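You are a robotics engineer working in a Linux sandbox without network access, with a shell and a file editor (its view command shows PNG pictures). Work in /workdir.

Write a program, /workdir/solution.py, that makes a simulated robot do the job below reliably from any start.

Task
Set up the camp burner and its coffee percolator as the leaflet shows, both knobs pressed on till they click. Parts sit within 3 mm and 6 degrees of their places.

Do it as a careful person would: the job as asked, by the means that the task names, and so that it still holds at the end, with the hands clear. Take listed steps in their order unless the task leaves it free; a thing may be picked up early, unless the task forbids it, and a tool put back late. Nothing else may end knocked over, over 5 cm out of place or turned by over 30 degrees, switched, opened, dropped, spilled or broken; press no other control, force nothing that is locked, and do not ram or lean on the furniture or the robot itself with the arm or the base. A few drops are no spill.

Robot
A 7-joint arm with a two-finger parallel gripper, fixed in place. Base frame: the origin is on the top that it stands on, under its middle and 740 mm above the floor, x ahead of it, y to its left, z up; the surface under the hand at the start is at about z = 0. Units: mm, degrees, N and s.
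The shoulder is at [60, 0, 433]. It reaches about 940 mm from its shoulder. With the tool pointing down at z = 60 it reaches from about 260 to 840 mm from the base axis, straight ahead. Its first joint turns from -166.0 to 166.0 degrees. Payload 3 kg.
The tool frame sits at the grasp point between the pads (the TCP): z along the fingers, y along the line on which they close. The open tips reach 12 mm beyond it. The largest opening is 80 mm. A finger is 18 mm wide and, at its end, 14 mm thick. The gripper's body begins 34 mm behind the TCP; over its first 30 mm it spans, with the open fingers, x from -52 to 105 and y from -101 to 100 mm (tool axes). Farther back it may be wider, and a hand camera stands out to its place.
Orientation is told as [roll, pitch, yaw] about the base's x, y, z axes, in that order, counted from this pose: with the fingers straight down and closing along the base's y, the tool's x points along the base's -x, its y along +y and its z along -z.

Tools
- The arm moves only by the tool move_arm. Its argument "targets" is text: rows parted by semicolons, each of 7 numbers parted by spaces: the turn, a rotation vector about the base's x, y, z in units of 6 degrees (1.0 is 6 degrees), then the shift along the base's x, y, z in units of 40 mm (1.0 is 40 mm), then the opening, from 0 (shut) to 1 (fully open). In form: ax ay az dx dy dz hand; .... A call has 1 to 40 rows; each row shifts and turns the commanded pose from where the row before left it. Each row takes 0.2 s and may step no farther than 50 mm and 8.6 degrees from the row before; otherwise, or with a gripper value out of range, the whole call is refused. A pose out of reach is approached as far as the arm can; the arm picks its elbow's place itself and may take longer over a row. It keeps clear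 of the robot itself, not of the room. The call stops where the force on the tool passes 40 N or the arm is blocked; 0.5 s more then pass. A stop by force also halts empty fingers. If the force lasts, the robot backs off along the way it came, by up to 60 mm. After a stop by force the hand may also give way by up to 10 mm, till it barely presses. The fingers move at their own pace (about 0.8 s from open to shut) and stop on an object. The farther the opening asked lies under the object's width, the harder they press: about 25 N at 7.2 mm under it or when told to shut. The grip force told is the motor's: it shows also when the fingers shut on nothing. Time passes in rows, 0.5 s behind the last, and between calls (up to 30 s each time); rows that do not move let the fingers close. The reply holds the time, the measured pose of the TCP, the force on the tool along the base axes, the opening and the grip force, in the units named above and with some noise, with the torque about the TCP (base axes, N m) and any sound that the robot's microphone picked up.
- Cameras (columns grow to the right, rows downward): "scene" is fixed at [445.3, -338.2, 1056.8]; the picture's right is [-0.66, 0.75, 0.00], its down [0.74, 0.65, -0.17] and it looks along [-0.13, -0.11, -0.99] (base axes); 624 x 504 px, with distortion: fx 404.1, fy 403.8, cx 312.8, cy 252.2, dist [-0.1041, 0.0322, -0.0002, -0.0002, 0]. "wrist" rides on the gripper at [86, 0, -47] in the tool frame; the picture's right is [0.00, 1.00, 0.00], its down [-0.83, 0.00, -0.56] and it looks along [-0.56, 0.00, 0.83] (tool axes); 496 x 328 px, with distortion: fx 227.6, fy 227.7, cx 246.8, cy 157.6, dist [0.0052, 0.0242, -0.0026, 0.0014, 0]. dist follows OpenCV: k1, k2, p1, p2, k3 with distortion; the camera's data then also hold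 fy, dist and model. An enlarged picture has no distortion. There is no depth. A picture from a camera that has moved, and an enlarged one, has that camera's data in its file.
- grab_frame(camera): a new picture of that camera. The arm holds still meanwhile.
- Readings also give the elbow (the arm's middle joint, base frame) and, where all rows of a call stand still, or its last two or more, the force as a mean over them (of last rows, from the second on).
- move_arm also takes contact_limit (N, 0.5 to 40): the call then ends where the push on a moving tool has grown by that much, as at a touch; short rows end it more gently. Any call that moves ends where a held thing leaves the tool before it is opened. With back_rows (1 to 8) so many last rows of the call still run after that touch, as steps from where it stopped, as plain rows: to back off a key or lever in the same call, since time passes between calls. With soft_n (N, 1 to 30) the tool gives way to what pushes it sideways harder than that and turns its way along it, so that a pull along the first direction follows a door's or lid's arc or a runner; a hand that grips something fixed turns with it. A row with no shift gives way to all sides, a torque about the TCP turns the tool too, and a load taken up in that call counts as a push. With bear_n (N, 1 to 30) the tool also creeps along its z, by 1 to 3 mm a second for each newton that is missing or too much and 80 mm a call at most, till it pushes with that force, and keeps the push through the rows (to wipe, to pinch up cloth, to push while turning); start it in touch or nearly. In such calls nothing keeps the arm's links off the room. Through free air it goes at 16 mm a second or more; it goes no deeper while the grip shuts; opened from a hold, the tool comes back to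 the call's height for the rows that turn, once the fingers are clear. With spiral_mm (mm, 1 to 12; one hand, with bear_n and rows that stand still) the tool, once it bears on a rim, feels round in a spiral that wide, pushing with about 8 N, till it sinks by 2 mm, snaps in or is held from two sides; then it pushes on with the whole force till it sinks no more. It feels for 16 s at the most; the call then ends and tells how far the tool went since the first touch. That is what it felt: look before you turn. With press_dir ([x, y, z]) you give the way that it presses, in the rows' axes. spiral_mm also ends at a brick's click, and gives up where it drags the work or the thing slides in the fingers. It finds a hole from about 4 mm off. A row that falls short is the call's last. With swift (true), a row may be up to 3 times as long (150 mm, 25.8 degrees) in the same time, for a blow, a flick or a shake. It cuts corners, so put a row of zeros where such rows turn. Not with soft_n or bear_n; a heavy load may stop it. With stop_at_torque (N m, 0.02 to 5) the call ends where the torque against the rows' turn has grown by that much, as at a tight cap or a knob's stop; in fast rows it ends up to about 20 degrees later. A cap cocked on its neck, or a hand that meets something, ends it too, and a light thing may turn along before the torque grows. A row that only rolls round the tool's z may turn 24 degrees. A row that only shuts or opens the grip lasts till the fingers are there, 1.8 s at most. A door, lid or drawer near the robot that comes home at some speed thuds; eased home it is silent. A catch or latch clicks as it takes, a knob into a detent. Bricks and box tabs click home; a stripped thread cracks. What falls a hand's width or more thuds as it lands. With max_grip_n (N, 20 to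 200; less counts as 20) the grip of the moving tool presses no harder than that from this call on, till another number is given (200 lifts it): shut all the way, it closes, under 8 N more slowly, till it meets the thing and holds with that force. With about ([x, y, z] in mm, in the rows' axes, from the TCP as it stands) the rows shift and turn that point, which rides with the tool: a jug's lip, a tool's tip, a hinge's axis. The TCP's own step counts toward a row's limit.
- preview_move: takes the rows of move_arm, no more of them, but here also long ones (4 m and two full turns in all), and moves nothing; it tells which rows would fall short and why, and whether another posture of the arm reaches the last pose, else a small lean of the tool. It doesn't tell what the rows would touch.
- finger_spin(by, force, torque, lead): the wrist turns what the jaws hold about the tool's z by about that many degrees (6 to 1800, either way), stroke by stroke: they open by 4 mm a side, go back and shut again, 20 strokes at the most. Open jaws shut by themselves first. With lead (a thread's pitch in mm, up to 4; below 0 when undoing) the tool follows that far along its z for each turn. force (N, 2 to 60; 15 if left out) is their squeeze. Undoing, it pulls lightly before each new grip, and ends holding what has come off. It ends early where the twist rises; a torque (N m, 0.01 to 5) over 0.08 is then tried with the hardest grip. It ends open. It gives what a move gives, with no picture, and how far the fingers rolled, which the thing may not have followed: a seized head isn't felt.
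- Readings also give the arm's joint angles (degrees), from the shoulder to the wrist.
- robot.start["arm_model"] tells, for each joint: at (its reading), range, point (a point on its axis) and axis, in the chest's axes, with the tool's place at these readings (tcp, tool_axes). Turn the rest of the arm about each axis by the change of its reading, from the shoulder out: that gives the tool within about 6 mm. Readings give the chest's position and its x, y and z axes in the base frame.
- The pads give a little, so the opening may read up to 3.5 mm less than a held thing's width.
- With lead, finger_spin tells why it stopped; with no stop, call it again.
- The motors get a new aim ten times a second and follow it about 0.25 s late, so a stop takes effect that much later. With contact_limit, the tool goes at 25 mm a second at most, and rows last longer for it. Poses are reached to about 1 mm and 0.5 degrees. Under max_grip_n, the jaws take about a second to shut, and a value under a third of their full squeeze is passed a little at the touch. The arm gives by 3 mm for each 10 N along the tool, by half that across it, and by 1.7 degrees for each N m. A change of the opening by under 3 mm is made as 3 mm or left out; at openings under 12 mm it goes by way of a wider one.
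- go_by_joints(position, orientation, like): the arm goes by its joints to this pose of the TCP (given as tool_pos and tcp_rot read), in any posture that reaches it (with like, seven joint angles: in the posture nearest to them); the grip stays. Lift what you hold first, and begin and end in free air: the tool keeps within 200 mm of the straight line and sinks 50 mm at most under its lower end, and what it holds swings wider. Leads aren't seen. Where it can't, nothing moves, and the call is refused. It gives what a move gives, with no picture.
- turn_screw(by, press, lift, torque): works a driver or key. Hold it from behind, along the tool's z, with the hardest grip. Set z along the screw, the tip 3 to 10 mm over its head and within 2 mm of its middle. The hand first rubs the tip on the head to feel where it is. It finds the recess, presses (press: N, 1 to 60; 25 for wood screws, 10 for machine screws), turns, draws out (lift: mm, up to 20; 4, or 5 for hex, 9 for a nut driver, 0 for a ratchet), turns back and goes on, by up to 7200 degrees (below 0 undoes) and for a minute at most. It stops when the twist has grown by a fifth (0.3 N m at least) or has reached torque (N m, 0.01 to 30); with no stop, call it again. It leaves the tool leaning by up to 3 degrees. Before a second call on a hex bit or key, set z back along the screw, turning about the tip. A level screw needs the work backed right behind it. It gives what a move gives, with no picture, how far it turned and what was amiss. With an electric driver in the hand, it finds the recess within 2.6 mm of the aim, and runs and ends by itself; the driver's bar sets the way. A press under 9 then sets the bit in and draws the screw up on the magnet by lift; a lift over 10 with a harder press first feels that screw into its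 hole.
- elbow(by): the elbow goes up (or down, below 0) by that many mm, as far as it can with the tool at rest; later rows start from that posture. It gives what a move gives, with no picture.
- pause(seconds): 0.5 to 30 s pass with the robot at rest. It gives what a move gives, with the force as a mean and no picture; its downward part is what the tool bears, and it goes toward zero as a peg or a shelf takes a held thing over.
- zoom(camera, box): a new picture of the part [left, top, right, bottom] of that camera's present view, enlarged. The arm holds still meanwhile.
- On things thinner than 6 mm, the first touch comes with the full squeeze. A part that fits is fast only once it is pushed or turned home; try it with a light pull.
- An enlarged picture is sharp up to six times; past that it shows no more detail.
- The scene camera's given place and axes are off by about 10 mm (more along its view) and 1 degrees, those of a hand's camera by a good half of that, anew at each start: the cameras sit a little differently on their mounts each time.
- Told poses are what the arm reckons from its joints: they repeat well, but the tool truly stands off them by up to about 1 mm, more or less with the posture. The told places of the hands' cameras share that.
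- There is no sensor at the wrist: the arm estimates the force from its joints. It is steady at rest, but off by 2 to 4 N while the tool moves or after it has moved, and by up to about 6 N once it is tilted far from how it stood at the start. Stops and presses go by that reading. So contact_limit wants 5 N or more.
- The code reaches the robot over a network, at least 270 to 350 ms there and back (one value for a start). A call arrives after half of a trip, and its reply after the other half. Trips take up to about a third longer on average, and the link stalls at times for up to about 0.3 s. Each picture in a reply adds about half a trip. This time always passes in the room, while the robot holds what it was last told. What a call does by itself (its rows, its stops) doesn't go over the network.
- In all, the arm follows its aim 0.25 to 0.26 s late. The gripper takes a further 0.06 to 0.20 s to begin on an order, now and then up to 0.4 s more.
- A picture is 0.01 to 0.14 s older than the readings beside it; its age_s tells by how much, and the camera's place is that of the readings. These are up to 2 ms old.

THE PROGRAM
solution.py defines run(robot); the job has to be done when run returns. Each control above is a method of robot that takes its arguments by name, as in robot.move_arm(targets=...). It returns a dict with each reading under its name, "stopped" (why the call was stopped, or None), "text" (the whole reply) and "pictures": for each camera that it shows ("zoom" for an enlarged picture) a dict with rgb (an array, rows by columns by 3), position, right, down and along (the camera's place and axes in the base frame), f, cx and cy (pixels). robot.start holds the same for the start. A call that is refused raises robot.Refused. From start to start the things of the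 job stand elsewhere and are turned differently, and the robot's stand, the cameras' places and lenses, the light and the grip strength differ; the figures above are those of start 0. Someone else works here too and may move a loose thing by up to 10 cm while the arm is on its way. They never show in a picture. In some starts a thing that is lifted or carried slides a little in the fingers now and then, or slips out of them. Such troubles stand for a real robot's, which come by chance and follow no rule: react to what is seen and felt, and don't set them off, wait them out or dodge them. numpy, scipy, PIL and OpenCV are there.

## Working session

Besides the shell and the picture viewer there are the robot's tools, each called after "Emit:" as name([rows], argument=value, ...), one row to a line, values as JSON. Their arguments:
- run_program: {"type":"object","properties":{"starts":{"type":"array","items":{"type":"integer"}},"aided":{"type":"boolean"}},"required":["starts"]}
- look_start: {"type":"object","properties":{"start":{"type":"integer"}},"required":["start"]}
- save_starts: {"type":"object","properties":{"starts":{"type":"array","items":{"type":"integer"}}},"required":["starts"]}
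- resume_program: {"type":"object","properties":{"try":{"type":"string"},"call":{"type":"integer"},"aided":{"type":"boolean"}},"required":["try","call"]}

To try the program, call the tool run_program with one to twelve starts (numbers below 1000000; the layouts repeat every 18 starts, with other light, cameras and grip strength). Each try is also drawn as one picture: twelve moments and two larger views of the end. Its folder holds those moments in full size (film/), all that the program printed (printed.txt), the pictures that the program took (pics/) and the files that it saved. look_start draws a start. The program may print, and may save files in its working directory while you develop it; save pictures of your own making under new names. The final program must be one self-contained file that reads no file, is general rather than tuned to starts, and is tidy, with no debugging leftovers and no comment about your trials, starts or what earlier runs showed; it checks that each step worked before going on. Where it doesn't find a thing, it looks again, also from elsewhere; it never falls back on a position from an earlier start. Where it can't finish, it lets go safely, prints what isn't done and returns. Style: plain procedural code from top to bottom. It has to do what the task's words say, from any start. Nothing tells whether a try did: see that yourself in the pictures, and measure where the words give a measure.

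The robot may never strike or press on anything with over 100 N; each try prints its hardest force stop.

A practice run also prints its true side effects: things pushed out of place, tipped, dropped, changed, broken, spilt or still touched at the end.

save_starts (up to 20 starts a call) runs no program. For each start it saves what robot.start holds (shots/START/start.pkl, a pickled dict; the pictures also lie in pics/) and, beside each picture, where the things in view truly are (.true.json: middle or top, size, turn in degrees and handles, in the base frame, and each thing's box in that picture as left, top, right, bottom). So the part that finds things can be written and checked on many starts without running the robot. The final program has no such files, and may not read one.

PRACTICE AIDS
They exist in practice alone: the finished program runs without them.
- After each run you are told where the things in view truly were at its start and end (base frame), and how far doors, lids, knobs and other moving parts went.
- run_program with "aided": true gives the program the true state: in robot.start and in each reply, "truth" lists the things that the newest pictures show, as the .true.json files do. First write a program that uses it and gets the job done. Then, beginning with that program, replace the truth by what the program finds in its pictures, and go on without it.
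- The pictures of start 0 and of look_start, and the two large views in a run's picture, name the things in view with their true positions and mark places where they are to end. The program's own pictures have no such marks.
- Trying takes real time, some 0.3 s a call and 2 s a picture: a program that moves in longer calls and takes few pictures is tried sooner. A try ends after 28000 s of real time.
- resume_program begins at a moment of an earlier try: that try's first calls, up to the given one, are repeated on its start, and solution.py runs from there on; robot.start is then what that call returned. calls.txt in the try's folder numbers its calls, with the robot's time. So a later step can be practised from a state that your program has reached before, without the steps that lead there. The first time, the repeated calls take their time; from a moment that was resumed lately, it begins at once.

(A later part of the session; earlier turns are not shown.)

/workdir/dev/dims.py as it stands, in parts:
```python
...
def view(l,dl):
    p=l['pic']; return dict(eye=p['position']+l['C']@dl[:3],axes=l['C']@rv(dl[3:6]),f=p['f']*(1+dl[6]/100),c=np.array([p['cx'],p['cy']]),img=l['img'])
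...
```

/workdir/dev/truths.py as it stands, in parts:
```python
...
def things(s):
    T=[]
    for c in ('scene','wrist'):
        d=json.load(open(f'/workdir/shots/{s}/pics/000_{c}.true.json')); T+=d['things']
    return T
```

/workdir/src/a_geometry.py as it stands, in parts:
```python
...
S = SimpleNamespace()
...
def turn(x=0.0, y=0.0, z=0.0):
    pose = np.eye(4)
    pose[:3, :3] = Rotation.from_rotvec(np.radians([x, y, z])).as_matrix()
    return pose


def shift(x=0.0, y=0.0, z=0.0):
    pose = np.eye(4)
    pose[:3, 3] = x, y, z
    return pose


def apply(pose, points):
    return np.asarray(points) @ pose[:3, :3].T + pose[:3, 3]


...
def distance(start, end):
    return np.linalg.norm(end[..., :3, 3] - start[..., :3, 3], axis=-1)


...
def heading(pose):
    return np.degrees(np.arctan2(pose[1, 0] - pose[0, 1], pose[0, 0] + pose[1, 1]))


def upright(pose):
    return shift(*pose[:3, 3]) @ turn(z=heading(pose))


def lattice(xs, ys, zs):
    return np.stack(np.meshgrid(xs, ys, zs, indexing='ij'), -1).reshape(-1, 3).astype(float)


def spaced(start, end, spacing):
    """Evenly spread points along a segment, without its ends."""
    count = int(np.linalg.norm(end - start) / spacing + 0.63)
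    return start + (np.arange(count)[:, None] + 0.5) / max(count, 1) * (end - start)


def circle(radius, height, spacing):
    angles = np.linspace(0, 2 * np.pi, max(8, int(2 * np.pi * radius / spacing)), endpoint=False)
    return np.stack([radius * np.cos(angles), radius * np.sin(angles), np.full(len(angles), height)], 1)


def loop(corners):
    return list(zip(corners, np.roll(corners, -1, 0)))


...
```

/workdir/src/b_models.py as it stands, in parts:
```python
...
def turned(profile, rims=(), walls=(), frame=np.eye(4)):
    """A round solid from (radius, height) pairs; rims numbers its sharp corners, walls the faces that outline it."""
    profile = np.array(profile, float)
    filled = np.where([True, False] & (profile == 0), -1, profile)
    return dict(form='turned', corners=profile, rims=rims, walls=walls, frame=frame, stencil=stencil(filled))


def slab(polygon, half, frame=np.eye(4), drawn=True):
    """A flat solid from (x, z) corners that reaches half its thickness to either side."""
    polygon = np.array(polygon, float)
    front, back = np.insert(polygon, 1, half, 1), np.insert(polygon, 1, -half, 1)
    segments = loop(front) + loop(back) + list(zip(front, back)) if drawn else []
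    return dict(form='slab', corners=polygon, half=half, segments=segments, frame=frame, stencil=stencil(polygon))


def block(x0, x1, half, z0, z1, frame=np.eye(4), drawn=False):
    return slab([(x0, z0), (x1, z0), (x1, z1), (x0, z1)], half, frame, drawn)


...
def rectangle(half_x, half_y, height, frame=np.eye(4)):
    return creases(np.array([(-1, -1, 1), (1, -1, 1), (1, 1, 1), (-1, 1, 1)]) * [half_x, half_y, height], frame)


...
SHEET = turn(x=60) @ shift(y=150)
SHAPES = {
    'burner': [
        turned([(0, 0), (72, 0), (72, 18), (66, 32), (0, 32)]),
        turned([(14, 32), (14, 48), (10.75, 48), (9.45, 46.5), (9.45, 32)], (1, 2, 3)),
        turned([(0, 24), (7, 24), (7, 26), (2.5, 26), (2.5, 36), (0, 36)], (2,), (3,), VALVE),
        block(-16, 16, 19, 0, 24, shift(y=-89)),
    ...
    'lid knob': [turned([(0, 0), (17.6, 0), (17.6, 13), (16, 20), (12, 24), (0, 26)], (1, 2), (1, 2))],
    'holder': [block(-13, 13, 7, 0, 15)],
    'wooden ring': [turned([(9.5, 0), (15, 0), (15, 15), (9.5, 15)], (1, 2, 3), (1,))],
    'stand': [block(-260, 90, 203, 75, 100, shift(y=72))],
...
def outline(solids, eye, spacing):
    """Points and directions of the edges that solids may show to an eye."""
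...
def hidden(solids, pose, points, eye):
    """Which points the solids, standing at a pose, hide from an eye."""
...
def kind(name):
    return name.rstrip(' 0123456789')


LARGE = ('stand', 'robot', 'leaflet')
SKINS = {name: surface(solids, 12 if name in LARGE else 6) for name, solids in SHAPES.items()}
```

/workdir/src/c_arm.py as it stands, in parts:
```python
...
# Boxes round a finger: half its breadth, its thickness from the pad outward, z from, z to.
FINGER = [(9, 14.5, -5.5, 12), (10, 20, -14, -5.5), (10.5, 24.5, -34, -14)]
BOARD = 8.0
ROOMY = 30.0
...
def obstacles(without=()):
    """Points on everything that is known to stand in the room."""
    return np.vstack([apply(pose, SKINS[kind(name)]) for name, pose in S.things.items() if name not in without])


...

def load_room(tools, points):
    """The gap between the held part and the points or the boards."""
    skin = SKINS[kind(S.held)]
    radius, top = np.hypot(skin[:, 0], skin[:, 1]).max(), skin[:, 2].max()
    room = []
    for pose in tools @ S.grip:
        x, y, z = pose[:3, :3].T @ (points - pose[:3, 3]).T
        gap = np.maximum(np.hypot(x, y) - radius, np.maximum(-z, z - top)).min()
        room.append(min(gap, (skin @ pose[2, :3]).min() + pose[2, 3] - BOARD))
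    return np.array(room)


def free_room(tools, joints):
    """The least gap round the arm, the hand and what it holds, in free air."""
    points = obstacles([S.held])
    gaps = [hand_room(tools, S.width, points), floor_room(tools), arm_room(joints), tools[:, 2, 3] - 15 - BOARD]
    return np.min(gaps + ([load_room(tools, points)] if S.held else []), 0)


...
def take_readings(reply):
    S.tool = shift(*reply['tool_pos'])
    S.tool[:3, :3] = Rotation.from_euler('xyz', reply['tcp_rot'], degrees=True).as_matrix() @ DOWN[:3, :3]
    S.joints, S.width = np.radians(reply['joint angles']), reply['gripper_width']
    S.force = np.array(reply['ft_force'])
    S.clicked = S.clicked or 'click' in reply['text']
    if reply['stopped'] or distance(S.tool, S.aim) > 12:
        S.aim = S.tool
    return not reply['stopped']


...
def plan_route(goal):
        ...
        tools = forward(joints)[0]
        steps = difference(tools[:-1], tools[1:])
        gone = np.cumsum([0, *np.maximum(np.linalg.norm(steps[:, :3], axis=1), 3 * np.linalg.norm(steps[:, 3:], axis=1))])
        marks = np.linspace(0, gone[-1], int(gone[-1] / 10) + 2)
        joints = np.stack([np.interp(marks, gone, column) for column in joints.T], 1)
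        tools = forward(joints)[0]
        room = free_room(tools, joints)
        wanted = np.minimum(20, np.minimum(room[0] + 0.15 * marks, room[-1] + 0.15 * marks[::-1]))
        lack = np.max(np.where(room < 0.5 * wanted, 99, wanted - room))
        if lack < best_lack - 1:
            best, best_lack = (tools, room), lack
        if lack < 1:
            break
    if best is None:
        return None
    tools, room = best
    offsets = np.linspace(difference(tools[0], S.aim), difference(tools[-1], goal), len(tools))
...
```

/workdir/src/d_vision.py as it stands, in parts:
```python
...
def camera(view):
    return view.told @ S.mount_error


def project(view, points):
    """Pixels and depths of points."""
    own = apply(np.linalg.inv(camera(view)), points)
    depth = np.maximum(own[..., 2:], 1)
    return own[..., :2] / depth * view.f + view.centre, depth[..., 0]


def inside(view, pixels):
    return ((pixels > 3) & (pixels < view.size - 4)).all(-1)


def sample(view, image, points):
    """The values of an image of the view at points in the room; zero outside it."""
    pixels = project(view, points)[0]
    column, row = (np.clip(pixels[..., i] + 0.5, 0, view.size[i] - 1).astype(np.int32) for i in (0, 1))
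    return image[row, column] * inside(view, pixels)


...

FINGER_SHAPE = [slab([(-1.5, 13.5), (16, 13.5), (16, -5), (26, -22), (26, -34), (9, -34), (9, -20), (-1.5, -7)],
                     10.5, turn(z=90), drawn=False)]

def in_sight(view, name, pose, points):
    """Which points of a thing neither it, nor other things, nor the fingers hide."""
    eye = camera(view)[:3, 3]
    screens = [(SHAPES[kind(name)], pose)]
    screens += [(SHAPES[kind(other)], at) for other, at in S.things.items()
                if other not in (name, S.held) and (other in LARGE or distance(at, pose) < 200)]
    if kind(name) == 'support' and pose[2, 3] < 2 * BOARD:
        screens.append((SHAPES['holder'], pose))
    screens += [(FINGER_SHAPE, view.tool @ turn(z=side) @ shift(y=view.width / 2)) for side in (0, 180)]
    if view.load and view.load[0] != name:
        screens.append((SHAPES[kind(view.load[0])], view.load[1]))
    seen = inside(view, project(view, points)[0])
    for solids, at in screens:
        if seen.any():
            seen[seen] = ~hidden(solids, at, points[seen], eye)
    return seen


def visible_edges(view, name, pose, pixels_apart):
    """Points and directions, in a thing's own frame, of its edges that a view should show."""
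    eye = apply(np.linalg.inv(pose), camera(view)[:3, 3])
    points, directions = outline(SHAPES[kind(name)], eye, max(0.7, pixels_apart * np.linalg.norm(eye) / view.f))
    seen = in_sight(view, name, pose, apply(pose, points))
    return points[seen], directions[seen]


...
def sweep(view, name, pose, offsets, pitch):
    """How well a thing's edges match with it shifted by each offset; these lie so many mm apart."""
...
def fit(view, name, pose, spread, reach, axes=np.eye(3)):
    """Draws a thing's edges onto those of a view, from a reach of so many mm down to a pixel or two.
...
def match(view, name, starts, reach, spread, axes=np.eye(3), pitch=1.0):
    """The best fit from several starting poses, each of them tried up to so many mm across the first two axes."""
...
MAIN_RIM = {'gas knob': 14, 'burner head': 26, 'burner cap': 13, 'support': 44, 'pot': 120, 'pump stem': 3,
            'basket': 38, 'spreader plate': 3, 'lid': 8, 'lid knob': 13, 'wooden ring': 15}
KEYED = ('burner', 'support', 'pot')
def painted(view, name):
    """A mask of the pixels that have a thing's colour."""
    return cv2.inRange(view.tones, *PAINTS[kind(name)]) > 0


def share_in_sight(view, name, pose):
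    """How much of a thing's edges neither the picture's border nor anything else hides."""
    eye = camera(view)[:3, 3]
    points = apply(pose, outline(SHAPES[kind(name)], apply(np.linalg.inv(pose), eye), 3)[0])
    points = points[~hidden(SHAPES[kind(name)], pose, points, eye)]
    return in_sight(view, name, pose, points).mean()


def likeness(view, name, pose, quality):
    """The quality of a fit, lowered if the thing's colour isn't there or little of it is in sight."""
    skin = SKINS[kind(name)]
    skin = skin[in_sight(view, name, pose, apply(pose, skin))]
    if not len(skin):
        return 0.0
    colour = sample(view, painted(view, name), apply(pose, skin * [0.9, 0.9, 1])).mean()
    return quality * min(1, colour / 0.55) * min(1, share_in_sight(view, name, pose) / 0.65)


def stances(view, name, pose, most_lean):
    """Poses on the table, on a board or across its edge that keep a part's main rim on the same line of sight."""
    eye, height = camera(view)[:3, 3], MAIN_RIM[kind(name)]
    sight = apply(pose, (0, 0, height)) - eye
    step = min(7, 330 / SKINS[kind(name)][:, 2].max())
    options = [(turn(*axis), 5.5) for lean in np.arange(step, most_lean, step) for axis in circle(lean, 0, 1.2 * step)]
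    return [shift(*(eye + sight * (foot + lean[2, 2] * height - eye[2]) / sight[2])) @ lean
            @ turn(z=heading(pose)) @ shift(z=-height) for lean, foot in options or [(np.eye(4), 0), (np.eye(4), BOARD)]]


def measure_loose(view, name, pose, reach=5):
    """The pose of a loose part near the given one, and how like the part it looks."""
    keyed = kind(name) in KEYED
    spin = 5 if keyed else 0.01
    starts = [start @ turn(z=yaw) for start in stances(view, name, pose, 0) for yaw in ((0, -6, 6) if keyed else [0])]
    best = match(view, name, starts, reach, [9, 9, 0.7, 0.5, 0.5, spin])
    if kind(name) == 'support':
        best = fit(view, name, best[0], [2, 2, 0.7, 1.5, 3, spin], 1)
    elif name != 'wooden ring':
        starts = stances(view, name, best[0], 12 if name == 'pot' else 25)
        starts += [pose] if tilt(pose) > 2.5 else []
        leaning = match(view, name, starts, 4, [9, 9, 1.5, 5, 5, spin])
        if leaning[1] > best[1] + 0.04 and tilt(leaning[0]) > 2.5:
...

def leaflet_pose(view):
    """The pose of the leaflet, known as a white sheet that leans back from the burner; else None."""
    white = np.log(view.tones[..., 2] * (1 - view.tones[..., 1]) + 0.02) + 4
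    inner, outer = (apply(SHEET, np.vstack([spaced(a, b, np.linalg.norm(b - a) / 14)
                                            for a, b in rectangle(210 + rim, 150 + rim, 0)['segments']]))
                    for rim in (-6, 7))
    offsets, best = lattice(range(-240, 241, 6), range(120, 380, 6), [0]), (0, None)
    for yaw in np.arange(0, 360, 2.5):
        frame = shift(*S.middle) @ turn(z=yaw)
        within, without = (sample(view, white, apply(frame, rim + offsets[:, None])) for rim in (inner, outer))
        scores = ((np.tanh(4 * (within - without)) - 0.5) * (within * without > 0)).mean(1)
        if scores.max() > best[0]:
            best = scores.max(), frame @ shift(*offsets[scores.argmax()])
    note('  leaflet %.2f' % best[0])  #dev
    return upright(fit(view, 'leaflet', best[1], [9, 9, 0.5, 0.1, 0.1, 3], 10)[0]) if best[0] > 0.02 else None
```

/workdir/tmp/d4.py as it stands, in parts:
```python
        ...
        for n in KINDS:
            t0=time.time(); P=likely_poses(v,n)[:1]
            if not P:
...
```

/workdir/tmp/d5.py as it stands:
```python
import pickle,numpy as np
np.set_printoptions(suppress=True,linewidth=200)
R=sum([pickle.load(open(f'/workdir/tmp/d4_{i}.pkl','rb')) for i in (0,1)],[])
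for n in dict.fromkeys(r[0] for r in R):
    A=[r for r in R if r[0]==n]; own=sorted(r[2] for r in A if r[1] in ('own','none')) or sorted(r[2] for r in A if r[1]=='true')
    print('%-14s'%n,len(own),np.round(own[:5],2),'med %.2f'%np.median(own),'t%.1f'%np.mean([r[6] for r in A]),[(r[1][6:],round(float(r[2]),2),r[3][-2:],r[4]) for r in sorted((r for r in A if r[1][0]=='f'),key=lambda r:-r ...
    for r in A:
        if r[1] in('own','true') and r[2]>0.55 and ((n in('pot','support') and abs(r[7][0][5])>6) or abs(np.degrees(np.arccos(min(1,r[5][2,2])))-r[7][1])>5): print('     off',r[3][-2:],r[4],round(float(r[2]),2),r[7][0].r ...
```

View /workdir/tmp/m.png

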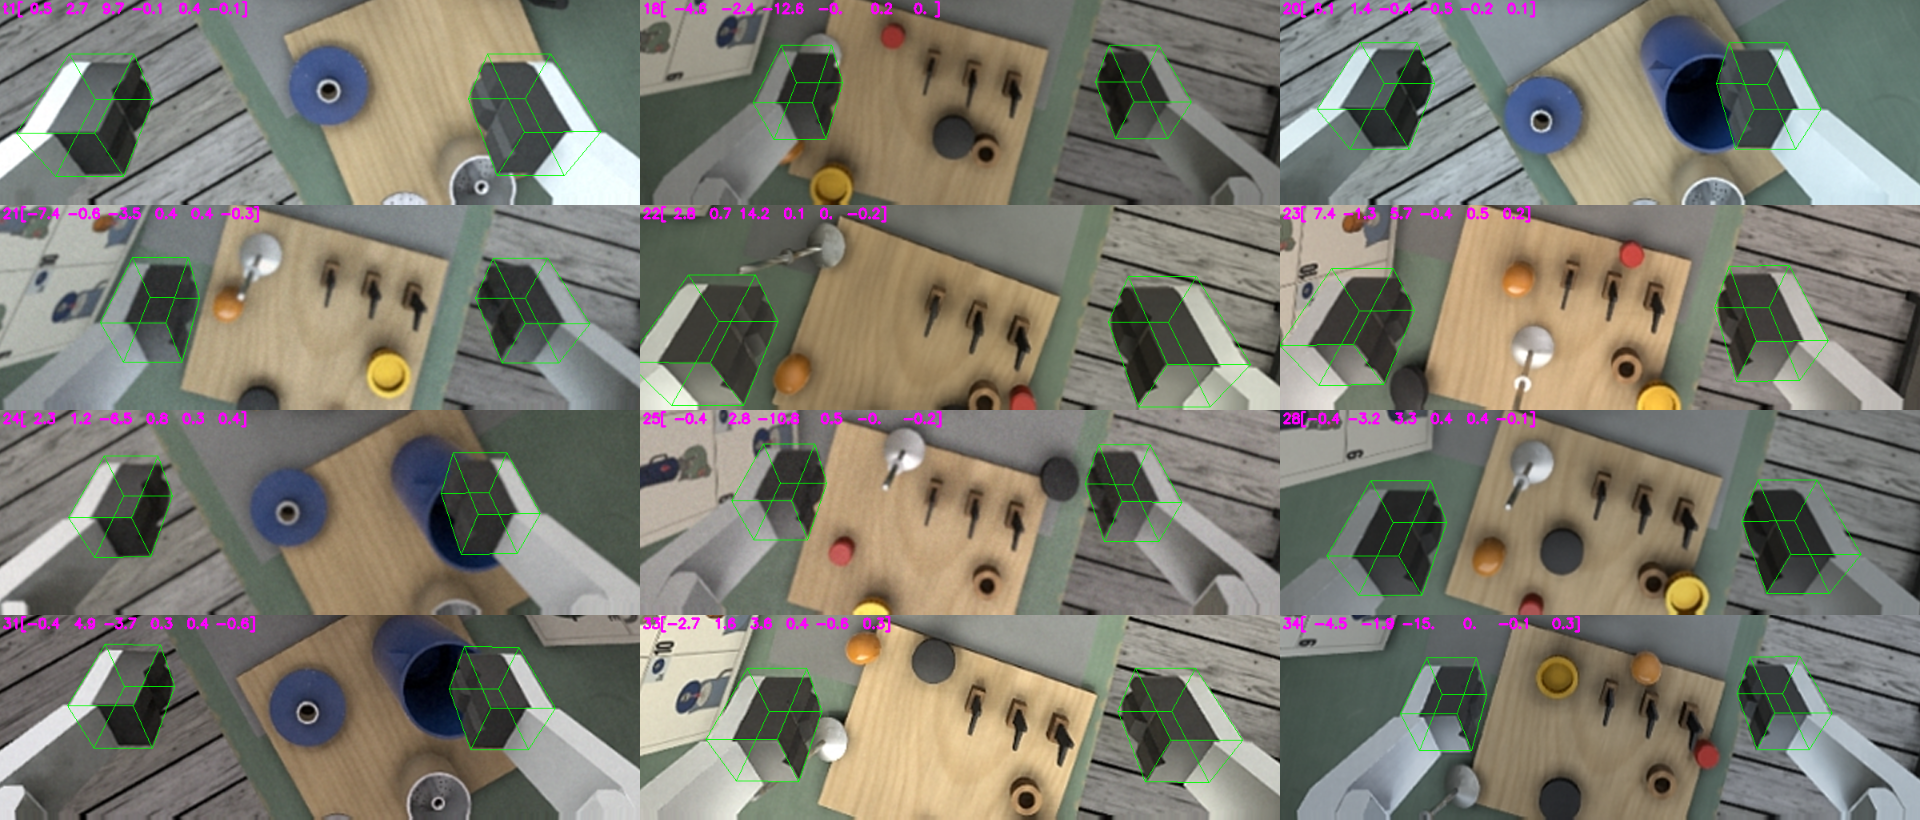

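```bash
cd /workdir && python - <<'E'
s=open('src/b_models.py').read()
s=s.replace("    'holder': [block(-13, 13, 7, 0, 15)],","    'holder': [block(-13.2, 13.2, 7.2, 0, 15, drawn=True)],")
s=s.replace("[turned([(9.5, 0), (15, 0), (15, 15), (9.5, 15)], (1, 2, 3), (1,))]","[turned([(12, 0), (18, 0), (18, 15), (12, 15)], (1, 2, 3), (1,))]")
s+='''RADII = {name: np.hypot(*skin[skin[:, 2] < skin[:, 2].min() + 25, :2].T).max() for name, skin in SKINS.items()}


def skin_of(name, pose):
    return apply(pose, SKINS[kind(name)])


def solids_of(name, pose):
    """A thing's solids; a support that stands on the board has its holder round it."""
    return SHAPES[kind(name)] + (SHAPES['holder'] if kind(name) == 'support' and pose[2, 3] < 12 else [])
'''
open('src/b_models.py','w').write(s)

s=open('src/c_arm.py').read()
s=s.replace("FINGER = [(9, 14.5, -5.5, 12), (10, 20, -14, -5.5), (10.5, 24.5, -34, -14)]",
"FINGER = [(9, 14.5, -5.5, 12), (10, 18.5, -10, -5.5), (10, 20.5, -14, -10), (10.5, 22.5, -18, -14),\n          (10.5, 24.5, -34, -18)]")
s=s.replace("[apply(pose, SKINS[kind(name)]) for name, pose in S.things.items() if name not in without]","[skin_of(name, pose) for name, pose in S.things.items() if name not in without]")
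a=s.index("def load_room"); b=s.index("def free_room")
s=s[:a]+'''def load_room(tools, points):
    """The gap between the held part and the points or the boards."""
    skin = SKINS[kind(S.held)]
    tree, size = cKDTree(skin), np.linalg.norm(skin, axis=1).max() + ROOMY
    room = []
    for pose in tools @ S.grip:
        near = apply(np.linalg.inv(pose), points[np.linalg.norm(points - pose[:3, 3], axis=1) < size])
        gap = tree.query(near, distance_upper_bound=ROOMY)[0].min(initial=ROOMY) - 3
        room.append(min(gap, apply(pose, skin)[:, 2].min() - BOARD))
    return np.array(room)


'''+s[b:]
s=s.replace("lack = np.max(np.where(room < 0.5 * wanted, 99, wanted - room))","lack = np.max(np.where(wanted - room > np.maximum(0.5 * wanted, 1), 99, wanted - room))")
s=s.replace("S.clicked = S.clicked or 'click' in reply['text']","S.clicked = S.clicked or 'snap' in reply['text'] or 'click' in reply['text']")
s=s.replace("    S.force = np.array(reply['ft_force'])\n","    S.force = np.array(reply['ft_force'])  #dev\n")
open('src/c_arm.py','w').write(s)

s=open('src/d_vision.py').read()
s=s.replace('''FINGER_SHAPE = [slab([(-1.5, 13.5), (16, 13.5), (16, -5), (26, -22), (26, -34), (9, -34), (9, -20), (-1.5, -7)],
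                     10.5, turn(z=90), drawn=False)]''','''FINGER_SHAPE = [slab([(-1, 12), (15, 12), (16, -5), (26, -22), (26, -34), (9, -34), (9, -20), (-1, -7)],
                     9.5, turn(z=90), drawn=False)]''')
a=s.index("    screens = [(SHAPES[kind(name)], pose)]"); b=s.index("    screens += [(FINGER_SHAPE")
s=s[:a]+'''    screens = [(solids_of(name, pose), pose)]
    screens += [(SHAPES[kind(other)], at) for other, at in S.things.items() if other not in (name, S.held)
                and kind(other) != 'holder' and (other in LARGE or distance(at, pose) < 200)]
'''+s[b:]
s=s.replace("points, directions = outline(SHAPES[kind(name)], eye, max(0.7, pixels_apart * np.linalg.norm(eye) / view.f))","points, directions = outline(solids_of(name, pose), eye, max(0.7, pixels_apart * np.linalg.norm(eye) / view.f))")
a=s.index("def share_in_sight"); b=s.index("def leaflet_pose")
s=s[:a]+'''def share_in_sight(view, name, pose):
    """How much of a thing's edges neither the picture's border nor anything else hides."""
    eye, solids = camera(view)[:3, 3], solids_of(name, pose)
    points = apply(pose, outline(solids, apply(np.linalg.inv(pose), eye), 3)[0])
    return in_sight(view, name, pose, points[~hidden(solids, pose, points, eye)]).mean()


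def likeness(view, name, pose, quality):
    """The quality of a fit, lowered if the thing's colour isn't there or little of it is in sight."""
    skin = SKINS[kind(name)]
    skin = skin[in_sight(view, name, pose, apply(pose, skin))]
    if not len(skin):
        return 0.0
    colour = sample(view, painted(view, name), apply(pose, skin * [0.9, 0.9, 1])).mean()
    return quality * min(1, colour / 0.55) * min(1, share_in_sight(view, name, pose) / 0.65)


def turned_to_handle(view, pose):
    """The pot's pose turned to where its dark handle shows, if it shows."""
    yaws = np.arange(0, 360, 3)
    bar = np.vstack([spaced(a, b, 5) for a, b in loop(np.array([(54, 0, 104), (72, 0, 102), (78, 0, 52), (56, 0, 40)]))[:3]])
    points = np.array([apply(pose @ turn(z=yaw), bar) for yaw in yaws])
    seen = ~hidden(SHAPES['pot'][:1], pose, points.reshape(-1, 3), camera(view)[:3, 3]).reshape(len(yaws), -1)
    shade = np.log(sample(view, view.tones[..., 2], points) + 0.03)
    darker = np.minimum(np.roll(shade, 3, 0), np.roll(shade, -3, 0)) - shade
    scores = (np.tanh(3 * darker) * sample(view, painted(view, 'support'), points) * seen).sum(1)
    return pose @ turn(z=yaws[scores.argmax()]) if scores.max() > 5 else pose


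def stances(view, name, pose, feet, most_lean=0):
    """Poses with the foot at given heights, level or leaning, that keep a part's main rim on its line of sight."""
    eye, height = camera(view)[:3, 3], MAIN_RIM[kind(name)]
    sight = apply(pose, (0, 0, height)) - eye
    step = min(7, 330 / SKINS[kind(name)][:, 2].max())
    leans = [turn(*axis) for lean in np.arange(step, most_lean, step) for axis in circle(lean, 0, 1.2 * step)]
    return [shift(*(eye + sight * (foot + lean[2, 2] * height - eye[2]) / sight[2])) @ lean
            @ turn(z=heading(pose)) @ shift(z=-height) for lean in leans or [np.eye(4)] for foot in feet]


def measure_loose(view, name, pose):
    """The pose of a part near the given one, on the table, a board or a board's edge, and how like the part it looks."""
    spin = 5 if kind(name) in KEYED else 0.01
    around = apply(upright(pose), circle(RADII[kind(name)] + 6, 0, 3))
    around = around[in_sight(view, name, pose, around)]
    wood = sample(view, painted(view, 'board'), around).mean() if len(around) > 8 else 0.5
    racked = kind(name) in ('support', 'wooden ring')
    starts = stances(view, name, pose, [BOARD] if racked or wood > 0.8 else [0, BOARD])
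    if kind(name) == 'support':
        starts = [starts[0] @ flip @ turn(z=yaw) for flip in (np.eye(4), shift(x=-15) @ turn(z=180)) for yaw in (0, -6, 6)]
    best = match(view, name, starts, 5, [9, 9, 0.7, 0.5, 0.5, spin])
    if not racked:
        starts = stances(view, name, best[0], [5.5], 12 if name == 'pot' else 25) + [pose]
        leaning = match(view, name, starts, 4, [9, 9, 1.5, 5, 5, spin])
        if leaning[1] > best[1] + (0.15 if wood > 0.8 else 0.04):
            best = leaning
    if name == 'pot':
        best = match(view, name, [turned_to_handle(view, best[0]) @ turn(z=yaw) for yaw in (0, -2, 2)], 1, [2, 2, 1, 1, 1, 3])
    return best[0], likeness(view, name, *best[:2])


def likely_poses(view, name):
    """Where a view may show a thing that isn't known yet, as likeness and pose, the likeliest first."""
    name = 'stem foot' if name == 'pump stem' else name
    mask, wood, skin = painted(view, name).astype(np.uint8), painted(view, 'board'), SKINS[kind(name)]
    for other, pose in S.things.items():
        if other not in (*LARGE, S.held) and kind(other) not in ('holder', 'wooden ring'):
            cv2.fillConvexPoly(mask, cv2.convexHull(project(view, skin_of(other, pose))[0].astype(np.int32)), 0)
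    skin = skin[::len(skin) // 30] * [0.8, 0.8, 1]
    steps, tiles, found = np.arange(-30, 30, 2.5), np.arange(-480, 481, 60), []
    for tile in lattice(tiles, tiles, [0 if name == 'burner' else 6]):
        place, offsets = shift(*tile + S.middle), lattice(steps, steps, [0])
        if np.linalg.norm(tile) > 520 or not inside(view, project(view, place[:3, 3])[0]):
            continue
        if kind(name) in ('support', 'wooden ring'):
            offsets = offsets[sample(view, wood, apply(place, circle(28, 0, 8)) + offsets[:, None]).mean(1) > 0.45]
        for yaw in range(0, 360, 15 if kind(name) == 'support' else 360):
            pose = place @ turn(z=yaw)
            shares = sample(view, mask, apply(pose, skin) + offsets[:, None]).mean(1)
            fitting = np.flatnonzero(shares > 0.35)
            if len(fitting):
                scores = sweep(view, name, pose, offsets[fitting], 2.5) * np.minimum(shares[fitting], 0.7)
                found.append((scores.max(), shift(*offsets[fitting[scores.argmax()]]) @ pose))
    results = []
    for _, pose in sorted(found, key=lambda entry: -entry[0]):
        if len(results) < 5 and all(distance(pose, other) > 20 for _, other in results):
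            starts = [pose @ turn(z=yaw) for yaw in range(0, 360, 8 if kind(name) in KEYED else 360)]
            pose, quality, _ = match(view, name, starts, 7.5, [9, 9, 6, 0.5, 0.5, 5], pitch=1.5)
            results.append((likeness(view, name, pose, quality), upright(pose)))
    return sorted(results, key=lambda entry: -entry[0])


'''+s[b:]
a=s.index("def leaflet_pose")
s=s[:a]+'''def leaflet_pose(view):
    """How well a view shows the leaflet, a white sheet that leans back from the burner, and its pose."""
    white = np.log(view.tones[..., 2] * (1 - view.tones[..., 1]) + 0.02) + 4
    inner, outer = (apply(SHEET, np.vstack([spaced(a, b, np.linalg.norm(b - a) / 14)
                                            for a, b in rectangle(210 + rim, 150 + rim, 0)['segments']]))
                    for rim in (-6, 7))
    offsets, found = lattice(range(-240, 241, 6), range(120, 380, 6), [0]), []
    for yaw in np.arange(0, 360, 2.5):
        frame = shift(*S.middle) @ turn(z=yaw)
        within, without = (sample(view, white, apply(frame, rim + offsets[:, None])) for rim in (inner, outer))
        scores = ((np.tanh(4 * (within - without)) - 0.5) * (within * without > 0)).mean(1)
        found.append((scores.max(), frame @ shift(*offsets[scores.argmax()])))
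    score, pose = max(found, key=lambda entry: entry[0])
    return score, upright(fit(view, 'leaflet', pose, [9, 9, 0.5, 0.1, 0.1, 3], 10)[0])
'''
open('src/d_vision.py','w').write(s)
E
sed -i 's/P=likely_poses(v,n)\[:1\]/P=[p for q,p in likely_poses(v,n)[:1] if q>0.3]/; s/            R.append((n,(.own/            if q>0.58: S.things[n]=T\n&/' tmp/d4.py
time (python tmp/d4.py 0 > tmp/o0 2>&1 & python tmp/d4.py 1 > tmp/o1 2>&1; wait); cat tmp/o0 tmp/o1; python tmp/d5.py
```

```text
basket         13 [0.88 0.9  0.91 0.91 0.92] med 0.93 t0.5 [('spreader plate', 0.47, '31', 5), ('spreader plate', 0.47, '21', 16), ('spreader plate', 0.44, '24', 5), ('spreader plate', 0.42, '35', 5)]
spreader plate 8 [0.82 0.82 0.85 0.87 0.89] med 0.88 t0.4 [('basket', 0.52, '18', 22), ('basket', 0.37, '25', 22), ('basket', 0.36, '21', 16), ('pump stem', 0.33, '20', 23)]
pump stem      19 [0.31 0.59 0.71 0.73 0.76] med 0.82 t1.2 [('pump stem', 0.64, '22', 8), ('pump stem', 0.6, '34', 8), ('pump stem', 0.5, '22', 16), ('spreader plate', 0.42, '20', 4)]
pot            25 [0.54 0.6  0.61 0.72 0.74] med 0.80 t3.5 [('lid', 0.41, 't1', 5)]
     off 20 12 0.61 [ 0.  0.  0.  0. -0. 96.] 0
     off 21 16 0.6 [-0. -0. -0. -0. -0. 98.] 0
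lid            25 [0.81 0.82 0.82 0.82 0.83] med 0.84 t0.4 [('pot', 0.41, '24', 12)]
burner head    10 [0.85 0.86 0.87 0.88 0.89] med 0.89 t0.3 [('wooden ring', 0.91, '24', 18), ('wooden ring', 0.9, '35', 17), ('wooden ring', 0.87, '21', 3), ('wooden ring', 0.45, '35', 18)]
support        73 [0.43 0.51 0.56 0.56 0.56] med 0.61 t1.3 [('pot', 0.64, '18', 22), ('pot', 0.58, '21', 21), ('pot', 0.44, '23', 22), ('lid', 0.43, '24', 6)]
wooden ring    6 [0.27 0.28 0.31 0.35 0.35] med 0.33 t0.2 [('lid knob', 0.47, '23', 19), ('lid knob', 0.45, '22', 10), ('lid knob', 0.4, '21', 18), ('gas knob', 0.36, '20', 22)]
gas knob       14 [0.83 0.84 0.84 0.85 0.85] med 0.91 t0.2 []
burner cap     14 [0.   0.94 0.95 0.96 0.96] med 0.98 t0.2 [('pump stem', 0.51, '22', 16), ('', 0.45, '22', 23), ('pump stem', 0.38, '18', 8), ('', 0.36, '22', 18)]
lid knob       19 [0.62 0.73 0.74 0.74 0.75] med 0.79 t0.2 [('wooden ring', 0.95, '23', 3), ('wooden ring', 0.62, '22', 9), ('wooden ring', 0.58, '22', 4)]
     off 20 21 0.64 [  1.   0.  -5.   0.  -0. -22.] 17
real	5m18.501s
user	10m24.376s
sys	0m0.724s
```

```bash
cd /workdir; ls; wc -l src/*; cat build.py
```

```text
build.py
dev
mont.py
pics
runs
shots
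solution.py
src
start0
tmp
tools_sum.py
   87 src/a_geometry.py
  188 src/b_models.py
  235 src/c_arm.py
  319 src/d_vision.py
   63 src/e_find.py
  206 src/f_job.py
 1098 total
#!/usr/bin/env python3
"""build.py final | build.py [dev files...]"""
import sys,glob,re
src=''.join(open(f).read() for f in sorted(glob.glob('/workdir/src/*.py')))
if sys.argv[1:]==['final']:
    src=''.join(l for l in src.splitlines(True) if not l.rstrip().endswith('#dev'))
else:
    src+='\n'+''.join(open('/workdir/dev/'+f).read()+'\n' for f in ['hooks.py']+sys.argv[1:])
open('/workdir/solution.py','w').write(src); compile(src,'solution.py','exec'); print(len(src.splitlines()),'lines')
```

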